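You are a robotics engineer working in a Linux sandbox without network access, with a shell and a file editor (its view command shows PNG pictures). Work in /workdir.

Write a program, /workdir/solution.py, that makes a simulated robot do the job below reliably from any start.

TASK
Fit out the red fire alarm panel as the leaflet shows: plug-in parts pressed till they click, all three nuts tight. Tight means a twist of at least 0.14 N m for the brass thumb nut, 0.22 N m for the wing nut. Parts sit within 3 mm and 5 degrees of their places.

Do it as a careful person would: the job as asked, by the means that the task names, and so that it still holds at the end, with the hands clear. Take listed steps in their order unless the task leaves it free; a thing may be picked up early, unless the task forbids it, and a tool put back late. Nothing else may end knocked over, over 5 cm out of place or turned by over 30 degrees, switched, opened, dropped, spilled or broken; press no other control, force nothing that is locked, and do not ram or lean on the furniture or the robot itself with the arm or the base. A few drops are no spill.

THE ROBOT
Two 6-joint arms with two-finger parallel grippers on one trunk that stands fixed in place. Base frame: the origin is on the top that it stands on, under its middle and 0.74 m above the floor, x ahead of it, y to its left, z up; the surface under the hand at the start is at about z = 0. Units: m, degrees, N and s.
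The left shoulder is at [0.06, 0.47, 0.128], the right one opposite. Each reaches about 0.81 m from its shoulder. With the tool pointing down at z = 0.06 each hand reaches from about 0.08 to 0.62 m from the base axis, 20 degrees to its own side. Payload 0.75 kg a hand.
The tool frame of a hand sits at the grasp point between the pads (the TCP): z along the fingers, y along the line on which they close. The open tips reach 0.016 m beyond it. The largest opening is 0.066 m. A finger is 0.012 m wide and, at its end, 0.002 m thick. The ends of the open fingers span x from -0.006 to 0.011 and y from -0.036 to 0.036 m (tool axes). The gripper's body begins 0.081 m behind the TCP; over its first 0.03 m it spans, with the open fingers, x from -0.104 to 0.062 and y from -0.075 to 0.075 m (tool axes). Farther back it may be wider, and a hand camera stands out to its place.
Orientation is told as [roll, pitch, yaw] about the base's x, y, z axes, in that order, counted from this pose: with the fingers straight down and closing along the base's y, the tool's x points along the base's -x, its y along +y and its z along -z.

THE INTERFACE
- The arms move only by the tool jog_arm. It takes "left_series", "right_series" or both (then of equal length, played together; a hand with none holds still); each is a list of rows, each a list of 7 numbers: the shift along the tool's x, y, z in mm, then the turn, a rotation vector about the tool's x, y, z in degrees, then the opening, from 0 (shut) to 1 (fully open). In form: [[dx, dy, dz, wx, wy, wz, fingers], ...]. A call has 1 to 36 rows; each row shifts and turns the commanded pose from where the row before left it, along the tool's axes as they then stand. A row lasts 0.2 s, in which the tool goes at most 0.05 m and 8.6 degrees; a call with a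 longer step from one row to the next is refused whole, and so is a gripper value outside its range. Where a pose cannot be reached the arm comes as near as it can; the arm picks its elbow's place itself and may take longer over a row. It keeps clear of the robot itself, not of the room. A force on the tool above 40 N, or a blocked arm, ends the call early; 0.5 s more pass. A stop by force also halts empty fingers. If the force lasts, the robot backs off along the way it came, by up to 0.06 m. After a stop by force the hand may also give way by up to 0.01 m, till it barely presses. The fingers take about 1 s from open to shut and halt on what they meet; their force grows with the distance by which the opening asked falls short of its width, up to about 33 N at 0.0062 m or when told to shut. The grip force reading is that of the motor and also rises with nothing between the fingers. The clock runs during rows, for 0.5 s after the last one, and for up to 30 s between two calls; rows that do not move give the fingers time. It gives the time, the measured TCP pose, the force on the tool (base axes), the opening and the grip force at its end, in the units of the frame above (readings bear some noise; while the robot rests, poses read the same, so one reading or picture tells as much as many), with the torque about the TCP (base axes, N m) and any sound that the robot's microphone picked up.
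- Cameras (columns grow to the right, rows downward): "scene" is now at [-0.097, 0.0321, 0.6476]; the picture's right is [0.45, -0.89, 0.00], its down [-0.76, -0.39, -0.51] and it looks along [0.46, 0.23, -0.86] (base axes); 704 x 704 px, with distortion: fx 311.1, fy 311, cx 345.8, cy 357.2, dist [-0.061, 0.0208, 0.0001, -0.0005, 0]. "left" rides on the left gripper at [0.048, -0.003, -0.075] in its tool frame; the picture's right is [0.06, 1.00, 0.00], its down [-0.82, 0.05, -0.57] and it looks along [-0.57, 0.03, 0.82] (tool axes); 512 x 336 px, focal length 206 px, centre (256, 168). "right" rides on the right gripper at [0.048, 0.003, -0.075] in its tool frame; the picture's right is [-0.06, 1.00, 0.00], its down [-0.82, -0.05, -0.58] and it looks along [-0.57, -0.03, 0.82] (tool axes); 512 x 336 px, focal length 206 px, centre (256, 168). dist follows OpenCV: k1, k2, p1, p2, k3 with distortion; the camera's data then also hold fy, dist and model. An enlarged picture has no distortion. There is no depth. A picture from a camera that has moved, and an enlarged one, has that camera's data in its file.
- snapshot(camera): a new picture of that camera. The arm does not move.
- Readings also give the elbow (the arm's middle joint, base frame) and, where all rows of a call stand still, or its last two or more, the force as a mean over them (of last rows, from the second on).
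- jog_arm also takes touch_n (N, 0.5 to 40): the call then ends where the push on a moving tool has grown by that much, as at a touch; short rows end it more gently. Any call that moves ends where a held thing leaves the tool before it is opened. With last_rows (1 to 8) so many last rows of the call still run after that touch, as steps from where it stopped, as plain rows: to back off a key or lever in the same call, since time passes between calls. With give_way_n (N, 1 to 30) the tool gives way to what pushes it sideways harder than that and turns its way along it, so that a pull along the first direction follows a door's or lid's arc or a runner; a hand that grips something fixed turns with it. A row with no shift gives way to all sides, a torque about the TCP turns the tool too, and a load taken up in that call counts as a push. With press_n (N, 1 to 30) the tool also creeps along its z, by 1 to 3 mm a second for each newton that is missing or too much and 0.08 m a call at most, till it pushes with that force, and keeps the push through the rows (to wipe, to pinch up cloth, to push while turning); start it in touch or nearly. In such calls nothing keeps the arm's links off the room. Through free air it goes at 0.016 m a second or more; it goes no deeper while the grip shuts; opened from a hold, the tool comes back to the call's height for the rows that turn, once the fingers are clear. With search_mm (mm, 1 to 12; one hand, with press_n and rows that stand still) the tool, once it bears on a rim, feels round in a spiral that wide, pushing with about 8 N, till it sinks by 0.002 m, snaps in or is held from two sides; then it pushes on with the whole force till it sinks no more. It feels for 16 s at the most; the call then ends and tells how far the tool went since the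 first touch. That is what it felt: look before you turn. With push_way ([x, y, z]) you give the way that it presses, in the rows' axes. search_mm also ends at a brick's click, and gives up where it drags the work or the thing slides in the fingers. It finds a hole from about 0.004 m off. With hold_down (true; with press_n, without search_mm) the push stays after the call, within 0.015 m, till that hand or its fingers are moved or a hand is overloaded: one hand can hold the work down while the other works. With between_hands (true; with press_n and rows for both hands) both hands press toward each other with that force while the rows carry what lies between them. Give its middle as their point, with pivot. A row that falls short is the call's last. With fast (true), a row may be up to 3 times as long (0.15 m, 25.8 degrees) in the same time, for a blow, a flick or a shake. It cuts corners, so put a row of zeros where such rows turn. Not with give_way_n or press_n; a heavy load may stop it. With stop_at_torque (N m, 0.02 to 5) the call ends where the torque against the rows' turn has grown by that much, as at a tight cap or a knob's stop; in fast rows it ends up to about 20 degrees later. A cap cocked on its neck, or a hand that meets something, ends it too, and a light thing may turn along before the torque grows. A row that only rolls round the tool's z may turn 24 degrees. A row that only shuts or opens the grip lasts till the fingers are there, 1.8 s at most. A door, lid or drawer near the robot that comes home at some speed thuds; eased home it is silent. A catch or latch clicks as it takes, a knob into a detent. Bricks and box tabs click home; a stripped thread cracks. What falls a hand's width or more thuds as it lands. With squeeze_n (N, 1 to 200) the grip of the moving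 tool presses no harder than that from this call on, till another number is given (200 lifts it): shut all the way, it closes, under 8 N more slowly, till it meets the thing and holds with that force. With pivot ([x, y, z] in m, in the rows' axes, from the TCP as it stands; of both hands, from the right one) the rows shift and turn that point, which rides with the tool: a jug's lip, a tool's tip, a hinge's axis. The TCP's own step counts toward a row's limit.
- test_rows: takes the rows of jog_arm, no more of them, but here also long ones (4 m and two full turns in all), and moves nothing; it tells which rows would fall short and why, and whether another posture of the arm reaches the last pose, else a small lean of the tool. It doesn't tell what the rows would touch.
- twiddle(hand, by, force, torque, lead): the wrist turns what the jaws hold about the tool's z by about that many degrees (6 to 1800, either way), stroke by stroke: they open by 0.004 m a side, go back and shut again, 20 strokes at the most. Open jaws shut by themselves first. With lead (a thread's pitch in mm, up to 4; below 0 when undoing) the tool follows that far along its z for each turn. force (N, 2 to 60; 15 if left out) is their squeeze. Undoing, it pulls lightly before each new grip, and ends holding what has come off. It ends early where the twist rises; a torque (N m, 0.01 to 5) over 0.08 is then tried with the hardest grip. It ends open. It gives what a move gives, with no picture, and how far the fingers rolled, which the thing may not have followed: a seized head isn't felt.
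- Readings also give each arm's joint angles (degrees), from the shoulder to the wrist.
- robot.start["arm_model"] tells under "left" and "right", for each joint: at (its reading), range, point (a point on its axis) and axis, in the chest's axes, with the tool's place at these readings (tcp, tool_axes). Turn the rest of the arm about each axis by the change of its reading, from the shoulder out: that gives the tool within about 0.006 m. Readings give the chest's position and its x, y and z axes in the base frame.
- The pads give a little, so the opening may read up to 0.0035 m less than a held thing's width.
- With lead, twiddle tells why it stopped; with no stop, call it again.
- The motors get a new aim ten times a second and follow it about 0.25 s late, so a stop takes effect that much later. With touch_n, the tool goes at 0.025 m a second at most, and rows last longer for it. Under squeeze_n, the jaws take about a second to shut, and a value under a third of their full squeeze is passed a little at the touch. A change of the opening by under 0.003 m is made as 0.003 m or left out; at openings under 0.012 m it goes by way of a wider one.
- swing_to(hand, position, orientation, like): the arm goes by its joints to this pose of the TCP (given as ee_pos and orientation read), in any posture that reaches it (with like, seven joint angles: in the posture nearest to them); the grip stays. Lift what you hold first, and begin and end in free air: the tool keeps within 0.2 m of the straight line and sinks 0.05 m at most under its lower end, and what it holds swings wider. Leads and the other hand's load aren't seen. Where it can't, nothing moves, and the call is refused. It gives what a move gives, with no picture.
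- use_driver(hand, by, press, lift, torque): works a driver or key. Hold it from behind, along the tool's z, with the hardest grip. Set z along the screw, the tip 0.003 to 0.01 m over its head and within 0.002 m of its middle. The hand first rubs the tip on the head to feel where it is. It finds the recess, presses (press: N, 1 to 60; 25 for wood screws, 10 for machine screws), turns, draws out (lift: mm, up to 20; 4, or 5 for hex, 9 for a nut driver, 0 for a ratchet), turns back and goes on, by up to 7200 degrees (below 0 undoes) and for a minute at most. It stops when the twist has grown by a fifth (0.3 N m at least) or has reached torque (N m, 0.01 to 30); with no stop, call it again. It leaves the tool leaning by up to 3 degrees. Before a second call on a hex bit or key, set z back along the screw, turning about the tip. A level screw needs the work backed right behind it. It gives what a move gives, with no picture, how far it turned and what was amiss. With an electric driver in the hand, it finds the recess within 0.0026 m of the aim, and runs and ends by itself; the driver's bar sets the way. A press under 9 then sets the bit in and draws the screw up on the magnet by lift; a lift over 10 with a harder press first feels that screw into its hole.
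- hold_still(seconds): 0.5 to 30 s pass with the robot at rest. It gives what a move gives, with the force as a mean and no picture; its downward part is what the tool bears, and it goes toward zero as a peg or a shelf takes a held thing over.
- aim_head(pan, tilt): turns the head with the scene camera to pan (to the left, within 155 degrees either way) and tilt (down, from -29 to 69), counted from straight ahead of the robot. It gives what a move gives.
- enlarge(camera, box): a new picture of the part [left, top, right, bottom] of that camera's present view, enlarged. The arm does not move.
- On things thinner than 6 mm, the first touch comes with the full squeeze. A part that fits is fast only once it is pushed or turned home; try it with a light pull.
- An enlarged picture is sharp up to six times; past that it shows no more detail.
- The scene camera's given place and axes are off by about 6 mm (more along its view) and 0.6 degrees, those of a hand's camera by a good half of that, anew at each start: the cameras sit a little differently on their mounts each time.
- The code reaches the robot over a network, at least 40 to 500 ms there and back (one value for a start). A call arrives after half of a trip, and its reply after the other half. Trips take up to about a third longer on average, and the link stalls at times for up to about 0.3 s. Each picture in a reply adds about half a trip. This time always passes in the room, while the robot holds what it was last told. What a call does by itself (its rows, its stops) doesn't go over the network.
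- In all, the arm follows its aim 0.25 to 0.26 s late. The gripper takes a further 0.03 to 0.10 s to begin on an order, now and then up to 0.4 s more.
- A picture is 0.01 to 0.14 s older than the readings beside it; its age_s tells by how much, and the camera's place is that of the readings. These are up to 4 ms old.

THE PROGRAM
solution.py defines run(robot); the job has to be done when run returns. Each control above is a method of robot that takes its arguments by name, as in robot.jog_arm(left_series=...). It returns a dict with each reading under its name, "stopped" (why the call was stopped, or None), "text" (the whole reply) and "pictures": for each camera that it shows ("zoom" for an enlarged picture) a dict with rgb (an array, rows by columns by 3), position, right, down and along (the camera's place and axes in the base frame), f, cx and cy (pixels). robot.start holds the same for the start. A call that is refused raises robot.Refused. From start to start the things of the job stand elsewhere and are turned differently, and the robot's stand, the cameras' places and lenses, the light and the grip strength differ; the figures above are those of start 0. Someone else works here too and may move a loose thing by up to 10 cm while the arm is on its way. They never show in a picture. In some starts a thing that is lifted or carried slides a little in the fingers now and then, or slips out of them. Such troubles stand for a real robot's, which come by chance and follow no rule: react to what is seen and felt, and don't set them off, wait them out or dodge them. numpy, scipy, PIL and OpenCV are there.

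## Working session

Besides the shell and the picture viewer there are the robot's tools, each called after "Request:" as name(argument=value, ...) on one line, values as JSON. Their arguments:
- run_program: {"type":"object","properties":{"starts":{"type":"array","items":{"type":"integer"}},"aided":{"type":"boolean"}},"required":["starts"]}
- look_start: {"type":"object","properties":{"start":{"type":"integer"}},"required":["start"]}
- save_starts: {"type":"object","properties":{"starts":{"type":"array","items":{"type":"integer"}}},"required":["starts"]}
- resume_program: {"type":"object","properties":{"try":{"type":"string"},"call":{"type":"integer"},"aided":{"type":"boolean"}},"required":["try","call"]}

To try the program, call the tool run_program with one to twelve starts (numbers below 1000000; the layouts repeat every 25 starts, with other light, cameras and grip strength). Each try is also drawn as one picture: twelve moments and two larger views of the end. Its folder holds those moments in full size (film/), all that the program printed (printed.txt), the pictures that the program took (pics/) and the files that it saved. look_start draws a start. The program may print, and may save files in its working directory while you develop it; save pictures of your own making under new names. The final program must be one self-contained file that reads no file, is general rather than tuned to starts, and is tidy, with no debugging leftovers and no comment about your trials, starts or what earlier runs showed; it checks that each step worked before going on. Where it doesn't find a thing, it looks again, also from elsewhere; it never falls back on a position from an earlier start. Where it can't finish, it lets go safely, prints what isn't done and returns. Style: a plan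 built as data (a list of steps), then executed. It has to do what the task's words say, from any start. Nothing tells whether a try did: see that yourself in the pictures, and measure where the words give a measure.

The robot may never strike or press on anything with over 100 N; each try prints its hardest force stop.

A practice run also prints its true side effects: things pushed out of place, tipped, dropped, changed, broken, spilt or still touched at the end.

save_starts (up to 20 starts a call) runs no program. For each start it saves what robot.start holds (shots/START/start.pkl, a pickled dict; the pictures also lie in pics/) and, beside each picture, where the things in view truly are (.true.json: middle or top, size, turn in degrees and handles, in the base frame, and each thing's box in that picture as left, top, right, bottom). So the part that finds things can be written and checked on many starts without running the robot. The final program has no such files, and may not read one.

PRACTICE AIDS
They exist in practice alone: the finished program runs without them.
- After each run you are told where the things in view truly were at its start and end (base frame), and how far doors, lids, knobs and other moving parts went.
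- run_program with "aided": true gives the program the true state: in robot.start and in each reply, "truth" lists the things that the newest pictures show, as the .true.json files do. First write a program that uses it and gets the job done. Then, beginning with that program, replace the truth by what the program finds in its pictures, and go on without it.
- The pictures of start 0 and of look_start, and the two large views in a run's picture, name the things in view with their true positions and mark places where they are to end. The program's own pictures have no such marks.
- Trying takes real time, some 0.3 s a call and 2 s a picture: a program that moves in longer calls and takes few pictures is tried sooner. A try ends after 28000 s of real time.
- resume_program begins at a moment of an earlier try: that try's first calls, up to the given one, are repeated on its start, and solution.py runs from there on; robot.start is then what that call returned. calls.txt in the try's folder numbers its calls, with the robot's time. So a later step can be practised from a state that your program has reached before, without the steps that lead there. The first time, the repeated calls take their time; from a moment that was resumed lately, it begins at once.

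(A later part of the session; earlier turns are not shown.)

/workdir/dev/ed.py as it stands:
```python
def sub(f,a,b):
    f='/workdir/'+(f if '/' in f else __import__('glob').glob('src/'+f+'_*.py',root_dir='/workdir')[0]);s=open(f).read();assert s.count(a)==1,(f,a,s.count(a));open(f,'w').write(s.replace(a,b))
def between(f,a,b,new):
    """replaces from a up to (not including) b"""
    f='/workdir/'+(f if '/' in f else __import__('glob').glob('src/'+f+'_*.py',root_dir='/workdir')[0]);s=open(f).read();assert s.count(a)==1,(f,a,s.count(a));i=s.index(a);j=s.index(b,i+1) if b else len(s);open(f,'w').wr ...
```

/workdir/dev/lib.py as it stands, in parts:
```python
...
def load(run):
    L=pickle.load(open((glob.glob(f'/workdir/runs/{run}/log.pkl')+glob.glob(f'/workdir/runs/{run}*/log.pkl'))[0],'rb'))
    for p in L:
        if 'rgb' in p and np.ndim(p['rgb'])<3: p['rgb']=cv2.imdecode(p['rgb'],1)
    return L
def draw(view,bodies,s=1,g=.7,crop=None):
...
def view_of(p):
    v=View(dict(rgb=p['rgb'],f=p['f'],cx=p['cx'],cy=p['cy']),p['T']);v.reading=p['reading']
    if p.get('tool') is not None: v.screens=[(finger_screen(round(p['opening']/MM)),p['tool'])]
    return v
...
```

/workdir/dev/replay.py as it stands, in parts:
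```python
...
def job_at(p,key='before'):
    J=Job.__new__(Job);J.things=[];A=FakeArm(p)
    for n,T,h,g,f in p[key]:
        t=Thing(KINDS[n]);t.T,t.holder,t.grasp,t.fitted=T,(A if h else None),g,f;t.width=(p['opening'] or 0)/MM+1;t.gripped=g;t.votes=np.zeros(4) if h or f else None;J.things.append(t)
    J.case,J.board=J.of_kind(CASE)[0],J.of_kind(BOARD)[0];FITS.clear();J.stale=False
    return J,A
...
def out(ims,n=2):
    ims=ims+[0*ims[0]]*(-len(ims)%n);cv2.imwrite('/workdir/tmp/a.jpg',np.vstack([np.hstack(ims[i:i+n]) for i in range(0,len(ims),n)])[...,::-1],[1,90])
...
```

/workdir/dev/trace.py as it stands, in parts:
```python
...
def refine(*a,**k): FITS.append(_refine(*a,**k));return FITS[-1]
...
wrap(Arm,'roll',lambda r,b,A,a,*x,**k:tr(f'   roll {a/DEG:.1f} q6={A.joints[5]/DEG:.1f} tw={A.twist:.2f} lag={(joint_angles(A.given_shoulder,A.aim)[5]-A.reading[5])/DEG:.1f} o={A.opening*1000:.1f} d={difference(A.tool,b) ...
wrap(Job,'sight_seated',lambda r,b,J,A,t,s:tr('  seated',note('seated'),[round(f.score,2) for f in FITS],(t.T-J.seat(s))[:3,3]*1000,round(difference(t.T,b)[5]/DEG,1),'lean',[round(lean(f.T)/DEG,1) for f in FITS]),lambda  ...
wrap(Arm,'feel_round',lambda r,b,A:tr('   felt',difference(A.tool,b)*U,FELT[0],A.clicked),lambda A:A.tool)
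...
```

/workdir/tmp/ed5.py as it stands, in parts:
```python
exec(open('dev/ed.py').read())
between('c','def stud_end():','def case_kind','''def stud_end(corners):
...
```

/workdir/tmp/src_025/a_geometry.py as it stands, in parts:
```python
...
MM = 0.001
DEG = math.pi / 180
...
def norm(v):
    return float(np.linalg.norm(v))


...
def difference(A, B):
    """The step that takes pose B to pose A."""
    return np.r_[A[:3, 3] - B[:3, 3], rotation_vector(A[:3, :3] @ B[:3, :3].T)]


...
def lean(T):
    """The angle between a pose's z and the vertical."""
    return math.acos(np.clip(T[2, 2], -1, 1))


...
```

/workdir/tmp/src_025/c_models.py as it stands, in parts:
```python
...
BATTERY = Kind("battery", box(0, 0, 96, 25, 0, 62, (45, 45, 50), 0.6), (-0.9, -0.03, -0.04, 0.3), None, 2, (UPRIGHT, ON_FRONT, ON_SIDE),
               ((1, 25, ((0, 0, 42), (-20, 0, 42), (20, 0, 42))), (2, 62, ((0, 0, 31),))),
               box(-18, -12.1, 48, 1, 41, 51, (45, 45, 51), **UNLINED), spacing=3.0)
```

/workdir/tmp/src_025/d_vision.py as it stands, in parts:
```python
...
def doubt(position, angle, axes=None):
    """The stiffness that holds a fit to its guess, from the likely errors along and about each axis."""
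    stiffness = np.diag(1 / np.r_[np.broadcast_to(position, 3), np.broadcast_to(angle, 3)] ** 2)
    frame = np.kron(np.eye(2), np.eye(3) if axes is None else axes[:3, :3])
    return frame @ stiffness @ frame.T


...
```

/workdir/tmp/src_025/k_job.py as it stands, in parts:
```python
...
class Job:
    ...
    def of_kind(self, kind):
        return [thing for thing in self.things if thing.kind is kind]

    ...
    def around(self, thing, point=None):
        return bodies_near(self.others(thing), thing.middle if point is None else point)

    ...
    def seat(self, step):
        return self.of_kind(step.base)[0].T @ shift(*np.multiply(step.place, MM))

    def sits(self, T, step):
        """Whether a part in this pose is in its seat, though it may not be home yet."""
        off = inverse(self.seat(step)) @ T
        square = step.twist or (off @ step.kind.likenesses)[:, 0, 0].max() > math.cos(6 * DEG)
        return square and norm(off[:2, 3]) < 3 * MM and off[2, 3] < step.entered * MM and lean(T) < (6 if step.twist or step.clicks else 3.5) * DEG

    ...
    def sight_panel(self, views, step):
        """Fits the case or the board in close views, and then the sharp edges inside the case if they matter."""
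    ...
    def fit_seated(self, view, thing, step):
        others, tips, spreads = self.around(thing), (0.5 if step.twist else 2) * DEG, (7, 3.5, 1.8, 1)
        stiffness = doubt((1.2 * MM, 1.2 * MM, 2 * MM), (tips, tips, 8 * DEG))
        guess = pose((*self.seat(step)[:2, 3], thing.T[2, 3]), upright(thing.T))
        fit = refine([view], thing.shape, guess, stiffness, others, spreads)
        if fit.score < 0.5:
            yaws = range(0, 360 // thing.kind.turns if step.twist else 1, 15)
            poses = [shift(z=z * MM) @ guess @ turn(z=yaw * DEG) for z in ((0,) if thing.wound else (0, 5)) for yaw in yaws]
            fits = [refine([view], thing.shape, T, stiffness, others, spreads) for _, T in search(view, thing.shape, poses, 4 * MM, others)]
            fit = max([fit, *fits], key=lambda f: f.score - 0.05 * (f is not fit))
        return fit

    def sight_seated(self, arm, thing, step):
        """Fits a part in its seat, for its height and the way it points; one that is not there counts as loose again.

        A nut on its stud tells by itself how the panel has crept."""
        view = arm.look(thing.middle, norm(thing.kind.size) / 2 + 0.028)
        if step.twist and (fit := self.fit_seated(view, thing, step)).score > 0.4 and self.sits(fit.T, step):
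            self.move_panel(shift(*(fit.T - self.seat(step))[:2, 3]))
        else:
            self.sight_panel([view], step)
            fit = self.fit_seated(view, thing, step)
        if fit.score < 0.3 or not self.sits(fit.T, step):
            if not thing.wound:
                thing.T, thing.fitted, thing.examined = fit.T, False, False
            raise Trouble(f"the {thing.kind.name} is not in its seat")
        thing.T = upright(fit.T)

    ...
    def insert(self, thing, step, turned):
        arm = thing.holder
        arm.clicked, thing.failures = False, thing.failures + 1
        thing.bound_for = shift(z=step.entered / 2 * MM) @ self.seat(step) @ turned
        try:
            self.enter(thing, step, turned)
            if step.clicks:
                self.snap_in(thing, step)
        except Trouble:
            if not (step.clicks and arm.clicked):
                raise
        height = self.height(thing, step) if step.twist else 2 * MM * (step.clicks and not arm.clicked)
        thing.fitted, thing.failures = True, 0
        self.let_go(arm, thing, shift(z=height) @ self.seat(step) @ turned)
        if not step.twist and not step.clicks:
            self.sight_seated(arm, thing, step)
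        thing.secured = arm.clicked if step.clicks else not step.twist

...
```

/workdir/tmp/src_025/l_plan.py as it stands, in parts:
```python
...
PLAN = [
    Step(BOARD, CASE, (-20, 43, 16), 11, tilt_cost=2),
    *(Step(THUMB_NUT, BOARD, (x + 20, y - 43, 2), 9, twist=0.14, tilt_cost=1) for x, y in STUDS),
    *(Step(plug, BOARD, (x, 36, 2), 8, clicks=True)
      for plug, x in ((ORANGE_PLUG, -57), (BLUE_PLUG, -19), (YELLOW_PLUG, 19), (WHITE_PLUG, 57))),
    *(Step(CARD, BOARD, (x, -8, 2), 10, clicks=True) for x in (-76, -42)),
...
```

```bash
cd /workdir && cat > tmp/t61.py <<'EOF'
exec(open('/workdir/dev/replay.py').read())
ims=[]
for run,i in (('025_start79',259),('025_start81',275),('025_start80',288),('025_start77',283)):
    L=load(run);p=L[i];J,A=job_at(p);step=PLAN[17]
    t=min([t for t in J.of_kind(BATTERY)],key=lambda t:norm(t.T[:3,3]-J.seat(step)[:3,3]))
    v=view_of(p);J.sight_panel([v],step);f=J.fit_seated(v,t,step)
    print(run,f.score,f.count,difference(f.T,J.seat(step))*U,lean(f.T)/DEG,J.sits(f.T,step))
    ims.append(draw(v,[(t.shape,f.T)]+J.around(t),1))
out(ims)
EOF
python3 tmp/t61.py; cat src/d_vision.py
```

```text
025_start79 0.6712754347137685 69 [ 0.    -3.442  0.742 -0.627  0.034  0.4  ] 0.8543537949315353 False
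025_start81 0.719641827893082 67 [-0.114 -3.083  1.059 -0.114 -0.317  0.11 ] 0.5294578226066587 False
025_start80 0.6529203708002358 76 [  -0.307   -2.467    1.189    0.735   -3.871 -179.824] 2.378385198421521 True
025_start77 0.6407131110824013 76 [  -0.085    1.772    1.633    1.586    0.135 -179.579] 0.9234976146795435 True
# ---------------------------------------------------------------------------
# Vision: shapes are matched to the edges of pictures.
# ---------------------------------------------------------------------------

def tone(rgb):
    """Colours on a scale where equal ratios look about equally far apart."""
    return np.log(np.asarray(rgb, np.float32) + np.float32(22))


def chroma(tones):
    return tones - tones.mean(-1, keepdims=True)


def dye_share(chromas, dye):
    """How much of a hue there is in colours, from 0 to 1."""
    hue = unit(chroma(tone(dye)))
    along = chromas @ hue
    return np.clip((along - np.linalg.norm(chromas - along[..., None] * hue, axis=-1) - 0.03) / 0.3, 0, 1)


def edge_maps(tones, faint):
    """How much edge there is in each of eight directions; a slope as small as faint counts half."""
    gx, gy = cv2.Scharr(tones, -1, 1, 0) / 32, cv2.Scharr(tones, -1, 0, 1) / 32
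    xx, xy, yy = (gx * gx).sum(2), (gx * gy).sum(2), (gy * gy).sum(2)
    strength = np.hypot(xx - yy, 2 * xy)
    strength = strength / (strength + np.float32(faint) ** 2)
    angle = np.arctan2(2 * xy, xx - yy)
    maps = [strength * np.maximum(np.cos(angle - np.float32(k * math.pi / 4)), 0) ** 2 for k in range(8)]
    return [cv2.GaussianBlur(m, (0, 0), 0.7) for m in maps]


def camera_pose(picture):
    axes = np.stack([picture["right"], picture["down"], picture["along"]], 1)
    return pose(picture["position"], Rotation.from_matrix(axes).as_matrix())


class View:
    """A picture without distortion, its camera's pose, and (shape, pose) pairs that may hide things in it."""

    def __init__(self, picture, T=None, screens=()):
        self.rgb = np.asarray(picture["rgb"])
        self.height, self.width = self.rgb.shape[:2]
        self.f = picture["f"]
        self.centre = np.array([picture["cx"], picture["cy"]]) - 0.5
        self.T = camera_pose(picture) if T is None else T
        self.screens = list(screens)
        self.reading = None

    @property
    @functools.lru_cache(maxsize=4)
    def tones(self):
        return cv2.GaussianBlur(tone(self.rgb), (0, 0), 0.8)

    def grain(self):
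        steps = np.linalg.norm(self.tones[::4, 2::4] - self.tones[::4, :-2:4], axis=2) / 2
        return max(float(np.median(steps)), 0.003)

    @functools.lru_cache(maxsize=3)
    def stain(self, dye):
        """How much of a hue each pixel has, once the colour cast is taken off."""
        chromas = chroma(self.tones)
        some = chromas[::4, ::4].reshape(-1, 3)
        return dye_share(chromas - np.average(some, 0, np.exp(-100 * (some ** 2).sum(1)) + 1e-9), dye).astype(np.float32)

    def pixels(self, points):
        q = (np.asarray(points) - self.T[:3, 3]) @ self.T[:3, :3]
        return self.centre + self.f * q[..., :2] / np.maximum(q[..., 2:], 1e-3)

    def depth(self, points):
        return (np.asarray(points) - self.T[:3, 3]) @ self.T[:3, 2]

    def rays(self, pixels):
        flat = (np.asarray(pixels) - self.centre) / self.f
        return np.concatenate([flat, np.ones_like(flat[..., :1])], -1) @ self.T[:3, :3].T

    def on_level(self, pixels, z):
        rays = self.rays(pixels)
        return self.T[:3, 3] + rays * ((z - self.T[2, 3]) / rays[..., 2:])

    def inside(self, pixels, margin=3):
        return ((pixels > margin) & (pixels < np.array([self.width, self.height]) - 1 - margin)).all(-1)

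    def sample(self, image, pixels):
        grid = np.asarray(pixels, np.float32)
        grid = grid if grid.ndim == 3 else grid[:, None]
        values = cv2.remap(image, grid[..., 0], grid[..., 1], cv2.INTER_LINEAR, borderMode=cv2.BORDER_REPLICATE)
        return values if np.ndim(pixels) == 3 else values[:, 0]

    def behind(self, bodies, pixels, blur):
        """Which of these pixels lie within the outlines of some bodies."""
        mask = np.zeros((self.height, self.width), np.uint8)
        for shape, T in bodies:
            for solid in shape.solids:
                cv2.fillConvexPoly(mask, cv2.convexHull(self.pixels(apply(T, solid.corners)).astype(np.int32)), 1)
        return self.sample(cv2.dilate(mask, np.ones((blur, blur))), pixels) > 0

    def cast(self, pixels, bodies):
        """What each pixel would show: depth, number of the body and of its solid, colour and face normal."""
        count = len(pixels)
        depth, which, part = np.full(count, 9.0), np.full(count, -1), np.full(count, -1)
        colour, normal = np.zeros((count, 3)), np.zeros((count, 3))
        rays = self.rays(pixels)
        for number, (shape, T) in enumerate(bodies):
            corners = apply(T, shape.boxes)
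            spots = self.pixels(corners)
            low, high = spots.min(1), spots.max(1)
            ray, solid = np.nonzero((pixels[:, :1] > low[:, 0]) & (pixels[:, :1] < high[:, 0])
                                    & (pixels[:, 1:] > low[:, 1]) & (pixels[:, 1:] < high[:, 1]))
            if not len(ray):
                continue
            eye = apply(inverse(T), self.T[:3, 3])
            outside = (shape.planes[..., :3] @ eye + shape.planes[..., 3])[solid]
            rate = np.einsum("ijk,ik->ij", shape.planes[solid, :, :3], rays[ray] @ T[:3, :3])
            reach = -outside / np.where(np.abs(rate) < 1e-9, 1e-9, rate)
            entering = np.where(rate <= -1e-9, reach, -9.0)
            face, near = entering.argmax(1), entering.max(1)
            hit = (near < np.where(rate > -1e-9, reach, 9.0).min(1)) & (near > 0) & (near < depth[ray])
            order = np.flatnonzero(hit)[np.argsort(-near[hit])]
            ray, solid = ray[order], solid[order]
            depth[ray], which[ray], part[ray] = near[order], number, solid
            colour[ray] = shape.colours[solid, face[order]]
            normal[ray] = shape.planes[solid, face[order], :3] @ T[:3, :3].T
        return depth, which, part, colour, normal

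    @functools.lru_cache(maxsize=2)
    def slope(self, scale, dye=None):
        """The edge maps at a reduced size; where a dye is sought, half of them is its own edges."""
        def small(image):
            return np.atleast_3d(cv2.resize(image, None, fx=1 / scale, fy=1 / scale, interpolation=cv2.INTER_AREA))

        maps = edge_maps(small(self.tones), 0.012 + 2.5 * self.grain / scale)
        return [(a + b) / 2 for a, b in zip(maps, edge_maps(small(self.stain(dye)).repeat(3, 2), 0.12))] if dye else maps


def pixel_grid(view, low, high):
    pixels = np.stack(np.meshgrid(*np.linspace(low, high, 70).T), -1).reshape(-1, 2)
    return pixels[view.inside(pixels)]


class Outline:
    """The edge points of a shape that a view should show, with the change of colour across each."""

    def __init__(self, view, shape, T, others=(), most=700):
        R = T[:3, :3]
        eye = apply(inverse(T), view.T[:3, 3])
        sight = unit(eye - shape.points)
        front_a, front_b = (sight * shape.face_a).sum(1) > 0, (sight * shape.face_b).sum(1) > 0
        bend = (shape.face_a * shape.face_b).sum(1)
        points = apply(T, shape.points)
        pixels = view.pixels(points)
        wanted = (front_a ^ front_b) | (front_a & front_b & (bend < 0.9))
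        wanted &= view.inside(pixels) & (view.depth(points) > 0.02) & (np.abs((sight * shape.along).sum(1)) < 0.97)
        index = np.flatnonzero(wanted)
        if len(index) > 2 * most:
            index = index[np.linspace(0, len(index) - 1, 2 * most).astype(int)]
        points, pixels = points[index], pixels[index]
        along = unit(view.pixels(points + shape.along[index] @ R.T * 1e-4) - pixels)
        across = np.c_[-along[:, 1], along[:, 0]]
        bodies = [(shape, T), *others, *view.screens]
        probes = np.vstack([pixels - 1.3 * across, pixels + 1.3 * across, pixels])
        depth, which, part, colour, normal = (a.reshape(3, len(index), *a.shape[1:]) for a in view.cast(probes, bodies))
        own = view.depth(points)
        depth = np.where((which == 0) & (part == shape.owner[index]), own, depth)
        shown = (depth[2] > own - 0.4 * MM) & (depth[:2] > own * (1 - 8 / view.f) - MM).all(0)
        shown &= (which <= len(others)).all(0)
        shades = tone(colour * (0.62 + 0.38 * np.clip(normal[..., 2:], -0.5, 1)))
        change = shades[1] - shades[0]
        bare = (which[:2] < 0).any(0)
        hue = chroma(shades)
        change[bare] = (hue[1] - hue[0])[bare]
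        shown &= bare | (np.abs(change).max(1) > 0.01) | ((normal[0] * normal[1]).sum(1) < 0.9)
        shown &= (which[:2] >= 0).any(0)
        index = index[shown]
        outward = unit(shape.face_a[index] + shape.face_b[index])
        limb = unit(np.cross(sight[index], shape.along[index]))
        limb *= np.sign((limb * outward).sum(1))[:, None]
        bulge = np.where((front_a ^ front_b)[index, None], limb, outward)
        inward = (shape.face_a[index] + shape.face_b[index]) / np.maximum(1 + bend[index, None], 0.5)
        self.index = index
        self.points = apply(T, shape.points[index] + shape.bevel[index, None] * (bulge - inward))
        self.pixels, self.across, self.change = view.pixels(self.points), across[shown], change[shown]
        self.weight = np.where(bare | (np.abs(change).max(1) > 0.2), 1.0, 0.6)[shown]
        self.view = view

    def measure(self, reach):
        """Finds the picture's edges across each point, up to so many pixels away."""
        view = self.view
        steps = np.arange(-reach - 2, reach + 3.0)
        line = self.pixels[:, None] + steps[:, None] * self.across[:, None]
        side = 1.5 * self.across[:, None, ::-1] * (1, -1)
        profile = sum(view.sample(view.tones, line + k * side) for k in (-1, 0, 1)) / 3
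        slope = (profile[:, 2:] - profile[:, :-2]) / 2
        size = np.linalg.norm(slope, axis=2)
        before, here, after = size[:, :-2], size[:, 1:-1], size[:, 2:]
        peak = (here > before) & (here >= after)
        self.offsets = steps[2:-2] + np.clip(0.5 * (after - before) / np.maximum(2 * here - before - after, 1e-6), -1, 1)
        agree = (slope[:, 1:-1] * unit(self.change)[:, None]).sum(2) / (here + 1e-6)
        hue = chroma(self.change)
        despite_glare = (slope[:, 1:-1] * unit(hue)[:, None]).sum(2) / (0.35 * here + 0.01)
        agree = np.where(np.linalg.norm(hue, axis=1, keepdims=True) > 0.3, np.maximum(agree, despite_glare), agree)
        trust = 0.95 * np.minimum(np.linalg.norm(self.change, axis=1) / 0.7, 1)[:, None]
        clear = here ** 2 / (here ** 2 + (0.006 + 2 * view.grain) ** 2) * (0.6 + 0.4 * here / (here + 0.1))
        self.votes = peak * clear * (1 - trust * np.clip(0.6 - agree, 0, 1))

    def rates(self, about):
        """Pixels across the edge for each of the six parts of a step of the shape."""
        view = self.view
        flat = (self.pixels - view.centre) / view.f
        push = np.c_[self.across, -(flat * self.across).sum(1)] @ view.T[:3, :3].T
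        push *= (view.f / view.depth(self.points))[:, None]
        return np.c_[push, np.cross(self.points - about, push)]

    def match(self, moved, spread):
        """The likeliest edge offset for each point, and the faith in it."""
        odds = self.votes * np.exp(-0.5 * ((self.offsets - moved[:, None]) / spread) ** 2)
        total = odds.sum(1)
        return (odds * self.offsets).sum(1) / (total + 1e-9), self.weight * total / (total + 0.25)

    def agreement(self, moved, spread=1.0):
        return (self.votes * np.exp(-0.5 * ((self.offsets - moved[:, None]) / spread) ** 2)).max(1)


def doubt(position, angle, axes=None):
    """The stiffness that holds a fit to its guess, from the likely errors along and about each axis."""
    stiffness = np.diag(1 / np.r_[np.broadcast_to(position, 3), np.broadcast_to(angle, 3)] ** 2)
    frame = np.kron(np.eye(2), np.eye(3) if axes is None else axes[:3, :3])
    return frame @ stiffness @ frame.T


class Fit:
    """A pose found in pictures: score is the share of the expected edges that are there."""

    def __init__(self, T, score=0.0, count=0, stiffness=None):
        self.T, self.score, self.count, self.stiffness = T, score, count, stiffness


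def spill(view, shape, T, others):
    """The share of a shape's dye in the picture round it that lies outside it and belongs to nothing else."""
    corners = view.pixels(apply(T, shape.boxes.reshape(-1, 3)))
    margin = 7 * MM * view.f / max(float(view.depth(apply(T, shape.middle))), 0.02)
    pixels = pixel_grid(view, corners.min(0) - margin, corners.max(0) + margin)
    if not len(pixels):
        return 1.0
    own = view.behind([(shape, T)], pixels, 5)
    _, which, _, colour, _ = view.cast(pixels, [*others, *view.screens])
    foreign = (which >= len(others)) | (dye_share(chroma(tone(colour)), shape.dye) > 0.3)
    stain = np.maximum(view.sample(view.stain(shape.dye), pixels) - 0.25, 0)
    return float((stain @ ~(own | foreign) + 3) / (stain @ (own | ~foreign) + 3))


def borrowed(view, shape, T, others):
    """The share of a shape's edges, beyond chance, that run on past its ends and so belong to something larger."""
    outline = Outline(view, shape, T, others, most=200)
    pixels, along = outline.pixels, outline.across[:, ::-1] * (1, -1)
    if len(pixels) < 8:
        return 0.0

    def edge_at(run, spread):
        outline.pixels = pixels + run * along
        outline.measure(4)
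        return outline.agreement(np.zeros(len(pixels)), spread) * view.inside(outline.pixels)

    ends = view.pixels(apply(T, shape.boxes.reshape(-1, 3))) @ along.T - (pixels * along).sum(1)
    mm = MM * view.f / view.depth(apply(T, shape.middle))
    beyond = [np.minimum(edge_at(end[:, None] + 2 * way, 2), edge_at(end[:, None] + 7 * way, 2.5))
              for end, way in ((ends.max(0), mm), (ends.min(0), -mm))]
    return max(float(np.average(np.minimum(edge_at(0, 1), np.maximum(*beyond)), weights=outline.weight)) - 0.12, 0.0)


def refine(views, shape, T, stiffness, others=(), spreads=(3.0, 1.5, 0.9), guess=None):
    """Moves a shape (or one shape for each view) till its edges lie on those of the views."""
    guess = T if guess is None else guess
    shapes = shape if isinstance(shape, list) else [shape] * len(views)
    fit = Fit(T)
    for spread in spreads:
        outlines = [o for o in (Outline(v, s, T, others) for v, s in zip(views, shapes)) if len(o.points)]
        if sum(len(o.points) for o in outlines) < 8:
            return Fit(T)
        for outline in outlines:
            outline.measure(int(2.5 * spread + 2))
        rates = [o.rates(T[:3, 3]) for o in outlines]
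        step, away = np.zeros(6), difference(T, guess)
        for _ in range(5):
            seen, pull = np.zeros((6, 6)), -stiffness @ away
            for outline, J in zip(outlines, rates):
                offset, faith = outline.match(J @ step, spread)
                faith = faith / (0.5 + spread) ** 2
                seen, pull = seen + (J.T * faith) @ J, pull + J.T @ (faith * offset)
            step = np.linalg.solve(seen + stiffness, pull)
        T = nudged(T, step)
        weights = np.concatenate([o.weight for o in outlines])
        agree = np.concatenate([o.agreement(J @ step) for o, J in zip(outlines, rates)])
        fit = Fit(T, float(agree @ weights / weights.sum()), len(weights), seen)
    if shapes[-1].dye:
        fit.score -= max(spill(views[-1], shapes[-1], T, others) - 0.04, 0)
    return fit


def search(view, shape, poses, reach, others=(), grain=0.7 * MM, keep=3, level=True):
    """Slides each pose over the view by up to reach; gives the best few as (score, pose)."""
    found = []
    for T in poses:
        middle = apply(T, shape.middle)
        size = view.f / max(float(view.depth(middle)), 0.02)
        scale = int(np.clip(round(grain * size), 1, 10))
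        outline = Outline(view, shape, T, others, most=160)
        if len(outline.points) < 8:
            continue
        maps = view.slope(scale, shape.dye)
        span = max(1, int(reach * size / scale))
        spots = np.rint((outline.pixels + 0.5) / scale - 0.5).astype(int)
        ways = np.rint(np.arctan2(outline.across[:, 1], outline.across[:, 0]) * 8 / math.pi).astype(int) % 8
        total = np.zeros((2 * span + 1, 2 * span + 1), np.float32)
        height, width = maps[0].shape
        for (u, v), way, weight in zip(spots, ways, outline.weight):
            left, top = max(u - span, 0), max(v - span, 0)
            patch = maps[way][top:min(v + span + 1, height), left:min(u + span + 1, width)]
            top, left = top - v + span, left - u + span
            total[top:top + patch.shape[0], left:left + patch.shape[1]] += np.float32(weight) * patch
        total /= outline.weight.sum()
        for _ in range(min(keep, 2)):
            v, u = np.unravel_index(total.argmax(), total.shape)
            pixel = view.pixels(middle) + scale * np.array([u - span, v - span])
            there = view.on_level(pixel, middle[2]) if level else view.T[:3, 3] + view.rays(pixel) * view.depth(middle)
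            found.append((float(total[v, u]), pose(there - middle) @ T))
            total[max(v - 3, 0):v + 4, max(u - 3, 0):u + 4] = 0
    return sorted(found, key=lambda f: -f[0])[:keep]


def fit_leaning(view, shape, fit, settle, others, grain):
    """Tries a thing tipped every way, as it is where it leans on something; settle fits it from a rough pose."""
    for tip in (24 * DEG, 12 * DEG):
        middle = apply(fit.T, shape.middle)
        poses = [nudged(fit.T, np.r_[0, 0, 0, tip * math.cos(a), tip * math.sin(a), spin * DEG], middle)
                 for a in np.arange(8) * math.pi / 4 for spin in (-8, 8)]
        tipped = [settle(T) for _, T in search(view, shape, poses, 4 * MM + shape.size.max() / 10, others, grain, level=False)]
        fit = max([fit, *tipped], key=lambda f: f.score - 0.05 * (f is not fit))
    return fit


def mark_evidence(view, marked, T, others):
    """Above nothing where a view shows the marks that a block in this pose would show, below where it lacks them."""
    corners = view.pixels(apply(T, marked.boxes[0]))
    pixels = pixel_grid(view, corners.min(0), corners.max(0))
    if not len(pixels):
        return 0.0
    depth, which, part, colour, normal = view.cast(pixels, [(marked, T), *others, *view.screens])
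    odd = (part > 0) & (colour != marked.colours[0, 0]).any(1)
    local = apply(inverse(T), view.T[:3, 3] + view.rays(pixels) * depth[:, None])
    inner = (which == 0) & ((np.abs(local - marked.middle) > marked.size / 2 - 1.3 * MM).sum(1) < 2)
    mm = MM * view.f / view.depth(apply(T, marked.middle))
    tones, evidence = view.sample(cv2.GaussianBlur(view.tones, (0, 0), mm / 4), pixels), 0.0
    for face, by_chance in ((T[:3, 2], 1.55), (-T[:3, 1], 2.8)):
        marks, plain = (inner & (normal @ face > 0.9) & wanted for wanted in (odd, part == 0))
        if min(marks.sum(), plain.sum()) > 15:
            u, v = ((pixels - pixels[plain].mean(0)) / mm / 10).T
            shading, weights = np.c_[np.ones_like(u), u, v, u * u, u * v, v * v], plain[:, None]
            for _ in range(3):
                oddness = np.linalg.norm(tones - shading @ np.linalg.lstsq(shading * weights, tones * weights, rcond=None)[0], axis=1)
                weights = (plain / (1 + (oddness / 0.03) ** 2))[:, None]
            contrast = (np.percentile(oddness[marks], 60) + 0.004) / (np.percentile(oddness[plain], 60) + 0.008)
            facing = face @ unit(view.T[:3, 3] - apply(T, marked.middle))
            evidence += 0.15 * np.clip(math.log(contrast / by_chance), -0.6, 1) * np.clip(2 * facing, 0, 1) * min(marks.sum() / 60, 1)
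    return evidence
```

View /workdir/tmp/a.jpg

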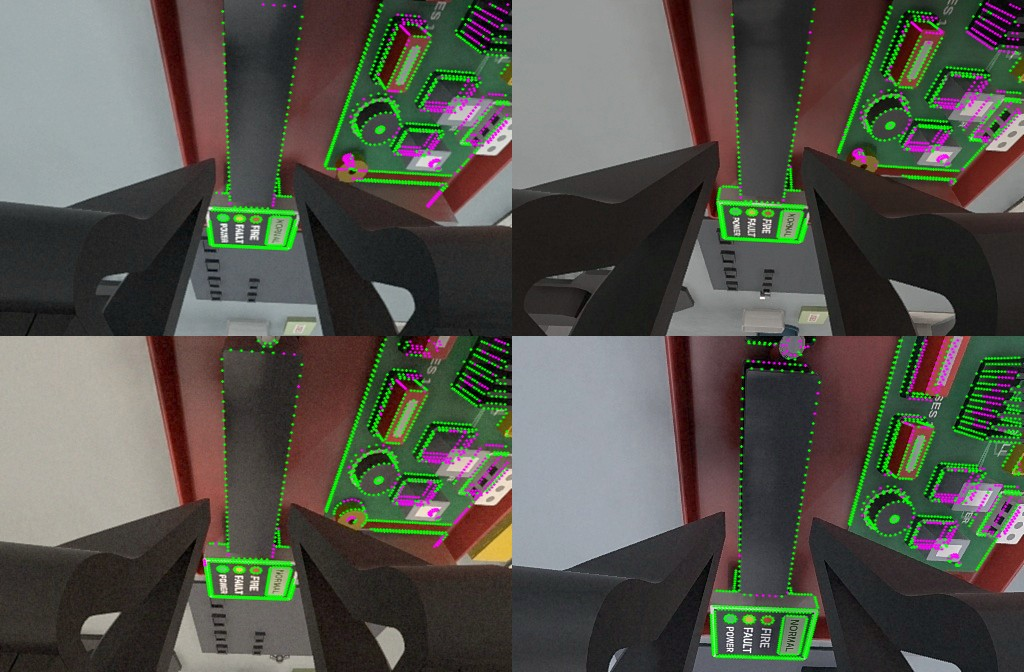

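```bash
cd /workdir && python3 - <<'EOF'
exec(open('dev/ed.py').read())
sub('k','''            fit = max([fit, *fits], key=lambda f: f.score - 0.05 * (f is not fit))
        return fit

    def sight_seated(self, arm, thing, step):
        """Fits a part in its seat, for its height and the way it points; one that is not there counts as loose again.
''','''            fit = max([fit, *fits], key=lambda f: f.score - 0.05 * (f is not fit))
        if not step.twist and not self.sits(fit.T, step):
            home = refine([view], thing.shape, guess, doubt(0.3 * MM, 0.2 * DEG), others, spreads[2:])
            fit = home if home.score > max(fit.score - 0.12, 0.45) else fit
        return fit

    def sight_seated(self, arm, thing, step, last_look=True):
        """Fits a part in its seat, for its height and the way it points; one that is not there at the last look counts as loose.
''')
sub('k','''            if not thing.wound:
                thing.T, thing.fitted''','''            if last_look and not thing.wound:
                thing.T, thing.fitted''')
sub('k','''        if not step.twist and not step.clicks:
            self.sight_seated(arm, thing, step)
''','''        if not step.twist and not step.clicks:
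            self.sight_seated(arm, thing, step, last_look=False)
''')
EOF
sed -i "s/lambda r,b,J,A,t,s:tr('  seated'/lambda r,b,J,A,t,s,**k:tr('  seated'/; s/lambda J,A,t,s:(FITS.clear(),t.T)\[1\])/lambda J,A,t,s,**k:(FITS.clear(),t.T)[1])/" dev/trace.py; grep -n "sight_seated" dev/trace.py | cut -c1-400
python3 tmp/t61.py
for s in 82 83 80; do echo == $s; grep -v "swing\| n=" runs/025_start$s/trace.txt | grep -B12 -A10 "TROUBLE" | cut -c1-200 | head -90; done
```

```text
51:wrap(Job,'sight_seated',lambda r,b,J,A,t,s,**k:tr('  seated',note('seated'),[round(f.score,2) for f in FITS],(t.T-J.seat(s))[:3,3]*1000,round(difference(t.T,b)[5]/DEG,1),'lean',[round(lean(f.T)/DEG,1) for f in FITS]),lambda J,A,t,s,**k:(FITS.clear(),t.T)[1])
025_start79 0.678620667032159 68 [-0.027  0.021 -0.147  0.201 -0.03   0.19 ] 0.027175146318164436 True
025_start81 0.7441742376128583 66 [-0.384  0.028 -0.081  0.182 -0.065  0.092] 0.1789213818963329 True
025_start80 0.6529203708002358 76 [  -0.307   -2.467    1.189    0.735   -3.871 -179.824] 2.378385198421521 True
025_start77 0.6407131110824013 76 [  -0.085    1.772    1.633    1.586    0.135 -179.579] 0.9234976146795435 True
== 82
  held #151 [0.7] [ 0.1 -0.1 -0.5  0.2 -0.5  0.2] o=42.9
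  panel #151 [(0.71, 527)] [ 0.  -0.2  0.   0.2  0.1 -0.2]
  held #152 [0.71] [ 0.   0.1  0.3 -0.1  0.3  0. ] o=42.9
  panel #152 [(0.69, 945)] [-0.1  0.  -0.   0.2  0.1 -0. ]
  held #153 [0.74] [-0.2  0.  -0.1 -0.2 -0.4 -0.3] o=42.9
  entered h 4.7 tilt 14
   HEARD [('heard', 'snap')] 1194.1
  let go [-0.1  0.4 -0.3  0.9 -0.1  0. ]
   grip 51 -> 50.8 0.0 moved [ 0.1  0.   0.1 -0.1 -0.1 -0. ] 
STEP 9 relay 0.01199s
 route relay l seat  cost 5.0 w=15 cpu 94
 * examine
TROUBLE the relay is not where it was #155 [0.08, 0.09, 0.09, 0.1]
 * recover
 * survey
 survey #165 missing []
 route relay r station  cost 7.8 w=15 cpu 103
 * examine
  sight #167 [0.25, 0.2, 0.22, 0.3, 0.42, 0.37, 0.42, 0.23, 0.39, 0.32, 0.49, 0.25, 0.44, 0.4, 0.48] [  5.8  -8.4  -0.3 -74.8  66.1  34.1] at [460.8  74.2   9.5] low -2.9
   marks None [0. 0. 0. 0.] 
 route relay l station  cost 10.2 w=20 cpu 106
 * pick
  sight #168 [0.13, 0.21, 0.19, 0.34, 0.23, 0.3, 0.34, 0.31, 0.3, 0.34, 0.4, 0.37, 0.34, 0.44, 0.38] [ -3.7  10.6   1.2 -36.8   5.2 105.7] at [457.2  84.9  10.7] low -1.2
--
  sight #192 [0.44, 0.31, 0.43, 0.41] [ 0.4 -2.  -2.8 -0.1  0.5  0.2] at [459.6  82.9  10. ] low -0.0
   marks [0. 0. 0. 0.] [0. 0. 0. 0.] 
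  sight #193 [0.4, 0.39, 0.38, 0.38, 0.34, 0.29, 0.44, 0.22, 0.29, 0.48, 0.33, 0.48, 0.45, 0.32, 0.44, 0.34] [-0.1  0.5  1.1 -3.7 -1.8  0.7] at [459.5  83.4  11.1] low 0.2
   grip 0 -> 22.9 33.2 moved [ 0.9 -0.7  0.4  0.1  0.1 -0.2] 
  held #194 [0.37, 0.24, 0.24, 0.21, 0.24, 0.2] [-2.2 -0.3  2.5  0.4 -0.2  0.2] o=22.9
 route relay l station  cost 9.3 w=24 cpu 134
 * set_down
  held #195 [0.56] [-0.1 -0.2 -0.1  0.1  1.1 -0.5] o=22.9
  let go [ 0.   0.  -1.7 -0.   0.1 -0.2]
   grip 31 -> 31.0 0.2 moved [-0.  -0.1  0.2 -0.   0.  -0. ] 
 route relay r station  cost 6.4 w=15 cpu 136
 * pick
TROUBLE the relay is not where it was #196 [0.08, 0.09, 0.07, 0.05]
 * recover
 route relay r station  cost 6.1 w=15 cpu 138
 * examine
TROUBLE the relay is not where it was #198 [0.11, 0.09, 0.09, 0.06]
 * recover
 * survey
 survey #208 missing []
 route relay l station  cost 9.5 w=20 cpu 141
 * examine
  sight #210 [0.59, 0.59, 0.59, 0.58] [ 2.5 -0.5  0.4 -1.6 -0.4 -0.5] at [102.3  58.8   7.7] low -0.0
   marks None [ 0.  0. -8. -8.] FLIP
 route relay r station  cost 11.4 w=20 cpu 142
 * pick
  sight #211 [0.51, 0.71, 0.25, 0.64] [-2.4  0.4  0.3 -0.6  1.   0.1] at [99.9 59.2  7.9] low -0.1
== 83
  held #104 [0.63] [ 0.  -0.1  0.   0.1  0.1 -0.1] o=11.9
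  panel #104 [(0.61, 977)] [-0.1  0.1 -0.4 -0.1  0.2  0.1]
  held #105 [0.66] [-0.1 -0.1 -0.2  0.2 -0.5 -0.3] o=11.9
  entered h 0.6 tilt 1
  held #106 [0.64] [ 0.9 -0.1 -1.8  0.3  1.3 -0. ] o=11.9
  let go [-0.2  0.3 -1.5  0.  -0.4  0.2]
   grip 20 -> 19.8 0.0 moved [ 0.2  0.1 -0.  -0.1  0.1 -0. ] 
 * push_home
  panel #107 [(0.7, 655)] [-0.   0.1  0.1  0.  -0.  -0. ]
  seated #107 [0.62] [-0.6  1.1  2.6] 0.7 lean [0.2]
   grip 0 -> 0.0 22.5 moved [-0.  -0.6  0.3 -0.1 -0.  -0.1] 
   !! stopped in row 3 (left hand): the force on the tool passed its limit at 40 N (the readings are from after the stop); the commanded pose is now the measured one [] [282.3 248.1  54.6] [-45.9   1.
TROUBLE the left arm was stopped: stopped in row 3 (left hand): the force on the tool passed its limit at 40 N (the readings are from after the stop); the commanded pose is now the measured one #107 [
TROUBLE the blue plug did not click #107 [0.62]
 * recover
   grip 7 -> 5.9 0.0 moved [ 0.3 -0.2  0.8  0.1 -0.2 -0.1] 
 * push_home
  panel #108 [(0.7, 660)] [-0.3 -0.3 -0.1 -0.   0.  -0. ]
  seated #108 [0.64] [-0.4  1.   2.5] -0.2 lean [0.5]
   grip 0 -> 0.0 22.8 moved [ 0.5  0.7  0.7  0.4 -0.   0. ] 
   !! stopped in row 3 (left hand): the force on the tool passed its limit at 41 N (the readings are from after the stop); the commanded pose is now the measured one [] [282.8 249.   54.9] [-45.8   0.
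TROUBLE the left arm was stopped: stopped in row 3 (left hand): the force on the tool passed its limit at 41 N (the readings are from after the stop); the commanded pose is now the measured one #108 [
TROUBLE the blue plug did not click #108 [0.64]
 * recover
   grip 7 -> 5.9 0.1 moved [ 0.7 -0.1  1.1 -0.1 -0.3 -0.1] 
 * push_home
TROUBLE the blue plug is stuck in its socket #108 [0.64]
 * recover
 route blue plug l seat  cost 2.3 w=13 cpu 76
 * examine
  sight #110 [0.65, 0.64, 0.64, 0.58] [ 0.6 -1.5 -2.3 -0.1  0.   0.6] at [281.5 249.7  28.8] low 18.3
   marks [ 35.  23.  -3. -15.] [ 41.  23.  -2. -17.] 
 route blue plug l seat  cost 2.3 w=13 cpu 77
 * pick
  sight #111 [0.7, 0.69, 0.7, 0.69] [-0.2  0.4 -0.   0.1 -0.1 -0.9] at [281.3 250.1  28.8] low 18.3
   marks [ 41.  23.  -2. -17.] [ 46.  32.  -2. -13.] 
  sight #112 [0.58, 0.58, 0.58, 0.61] [ 0.1 -0.   0.1  0.   0.  -0. ] at [281.4 250.1  28.8] low 18.3
--
 route battery l seat  cost 0.7 w=25 cpu 173
 * examine
  sight #248 [0.64, 0.64, 0.65, 0.64] [-1.4 -1.1  0.7  0.2  0.3 -0. ] at [574.7 507.6  31.1] low -0.1
 route battery l seat  cost 0.5 w=25 cpu 174
 * pick
  sight #249 [0.79, 0.79, 0.79, 0.73] [-0.4 -0.6  1.3 -0.3  0.2  0.1] at [574.3 507.   32.4] low 1.2
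  sight #250 [0.75, 0.68] [ 0.2  0.2  0.3 -0.4  0.2  0. ] at [574.6 507.2  32.7] low 1.1
   grip 0 -> 24.8 29.2 moved [-0.2  0.1 -0.4 -0.1  0.  -0. ] 
  held #251 [0.87] [-0.3 -0.   0.6 -0.  -0.5  0. ] o=24.8
 route battery l seat  cost 0.0 w=25 cpu 174
 * insert
   !! stopped in row 6 (left hand): the held thing left the tool; the commanded pose is now the measured one [] [149.4 167.9  98.4] [-74.5  -2.5 117.9  -0.   64.6   9.4]
TROUBLE the left arm was stopped: stopped in row 6 (left hand): the held thing left the tool; the commanded pose is now the measured one #251 [0.87]
 * recover
   grip 0 -> 0.0 22.8 moved [ 0.  -0.1  0.1  0.  -0.   0. ] 
 * note_fall
   grip 32 -> 32.0 0.1 moved [0.  0.  0.2 0.1 0.  0. ] 
  panel #252 [(0.5, 242), (0.49, 235)] [ 0.4  0.9  0.4 -0.   0.1 -0.3]
  seated #252 [0.65] [0.2 1.6 1.6] 0.7 lean [1.3]
STEP 18 strap 0.01830s
 route strap l seat  cost 2.3 w=33 cpu 176
 * examine
  sight #254 [0.78, 0.78, 0.78, 0.71] [-1.3  1.   1.7  0.4  0.2 -0.3] at [496.2 147.3   7.9] low 1.4
== 80
  held #116 [0.83] [ 1.6  0.   0.1  0.1  3.5 -0.2] o=11.8
 route blue plug l seat  cost 1.0 w=13 cpu 120
 * insert
  held #117 [0.8] [ 0.1  0.  -0.3 -0.1  0.   0.2] o=11.8
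   marks [ 26.  11.  -7. -22.] [ 35.  23.  -5. -17.] 
  panel #117 [(0.75, 523)] [-0.2  0.1  0.   0.1  0.  -0. ]
  held #118 [0.78] [ 0.  -0.  -0.1  0.  -0.  -0.1] o=11.8
  panel #118 [(0.72, 934)] [ 0.  -0.  -0.   0.   0.1 -0. ]
  held #119 [0.75] [ 0.   0.  -0.  -0.1  0.1  0.1] o=11.8
  entered h 6.0 tilt 11
   HEARD [('heard', 'snap')] 1062.9
   !! stopped in row 3 (left hand): the force on the tool passed its limit at 40 N (the readings are from after the stop); the commanded pose is now the measured one [] [418.8  39.   43. ] [ -47.4   4
TROUBLE the left arm was stopped: stopped in row 3 (left hand): the force on the tool passed its limit at 40 N (the readings are from after the stop); the commanded pose is now the measured one #119 [
  let go [-0.   1.  -3.2 -0.   0.5  0. ]
   grip 20 -> 19.8 0.1 moved [ 0.2  0.   0.2  0.1 -0.  -0.1] 
STEP 5 yellow plug 0.01069s
 route yellow plug r station  cost 8.8 w=24 cpu 123
 * examine
  sight #121 [0.71, 0.71, 0.71, 0.59] [ 0.8 -0.1 -0.1  1.  -2.2  1.8] at [148.4 -80.8   6.4] low -0.6
   marks None [  0.  -9.  -9. -18.] FLIP
 route yellow plug r station  cost 12.8 w=24 cpu 126
 * pick
  sight #122 [0.75, 0.75, 0.75, 0.63] [ 0.2  0.  -0.3  0.3 -0.7  0. ] at [148.6 -80.8   6. ] low -1.0
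--
   grip 0 -> 11.8 32.6 moved [-0.  -0.2 -0.2 -0.1  0.1  0. ] 
  held #132 [0.71] [-2.  -0.1  2.1 -0.1 -2.6 -0.1] o=11.8
 route yellow plug r seat  cost 1.2 w=13 cpu 134
 * insert
  held #133 [0.75] [-0.2  0.   0.3 -0.1  0.4  0. ] o=11.8
   marks [ 26.  11.  -9. -19.] [ 35.  23.  -7. -14.] 
  panel #133 [(0.76, 566)] [ 0.5  1.4  0.5 -0.2 -0.   0.1]
  held #134 [0.79] [ 0.1 -0.1 -0.5  0.3 -0.2 -0.2] o=11.8
  panel #134 [(0.71, 1018)] [-0.1  0.  -0.1 -0.2 -0.   0. ]
  held #135 [0.8] [-0.   0.1 -0.  -0.2 -0.1  0.1] o=11.8
  entered h 5.2 tilt 16
  held #136 [0.19, 0.6, 0.61, 0.57, 0.33, 0.41] [ 7.7  0.3 -4.  -0.8 22.6  0.4] o=11.8
TROUBLE the yellow plug went awry in its socket #136 [0.61, 0.57, 0.33, 0.41]
 * recover
   grip 0 -> 11.8 33.0 moved [ 0.   0.1 -0.1  0.  -0.   0.1] 
 route yellow plug r station  cost 5.3 w=13 cpu 136
 * set_down
  held #137 [0.75] [-0.1 -0.1  0.4  0.4  0.3 -0. ] o=11.8
  let go [ 0.   0.  -0.3  0.3 -0.3  0.1]
   grip 20 -> 19.8 0.1 moved [-0.   0.   0.1  0.   0.   0. ] 
 route yellow plug r seat  cost 2.4 w=13 cpu 137
 * examine
  sight #139 [0.61, 0.61, 0.61, 0.49] [ 1.4  2.1 -2.1  6.9 -4.8 -2.9] at [162.    3.    8.4] low -3.7
```

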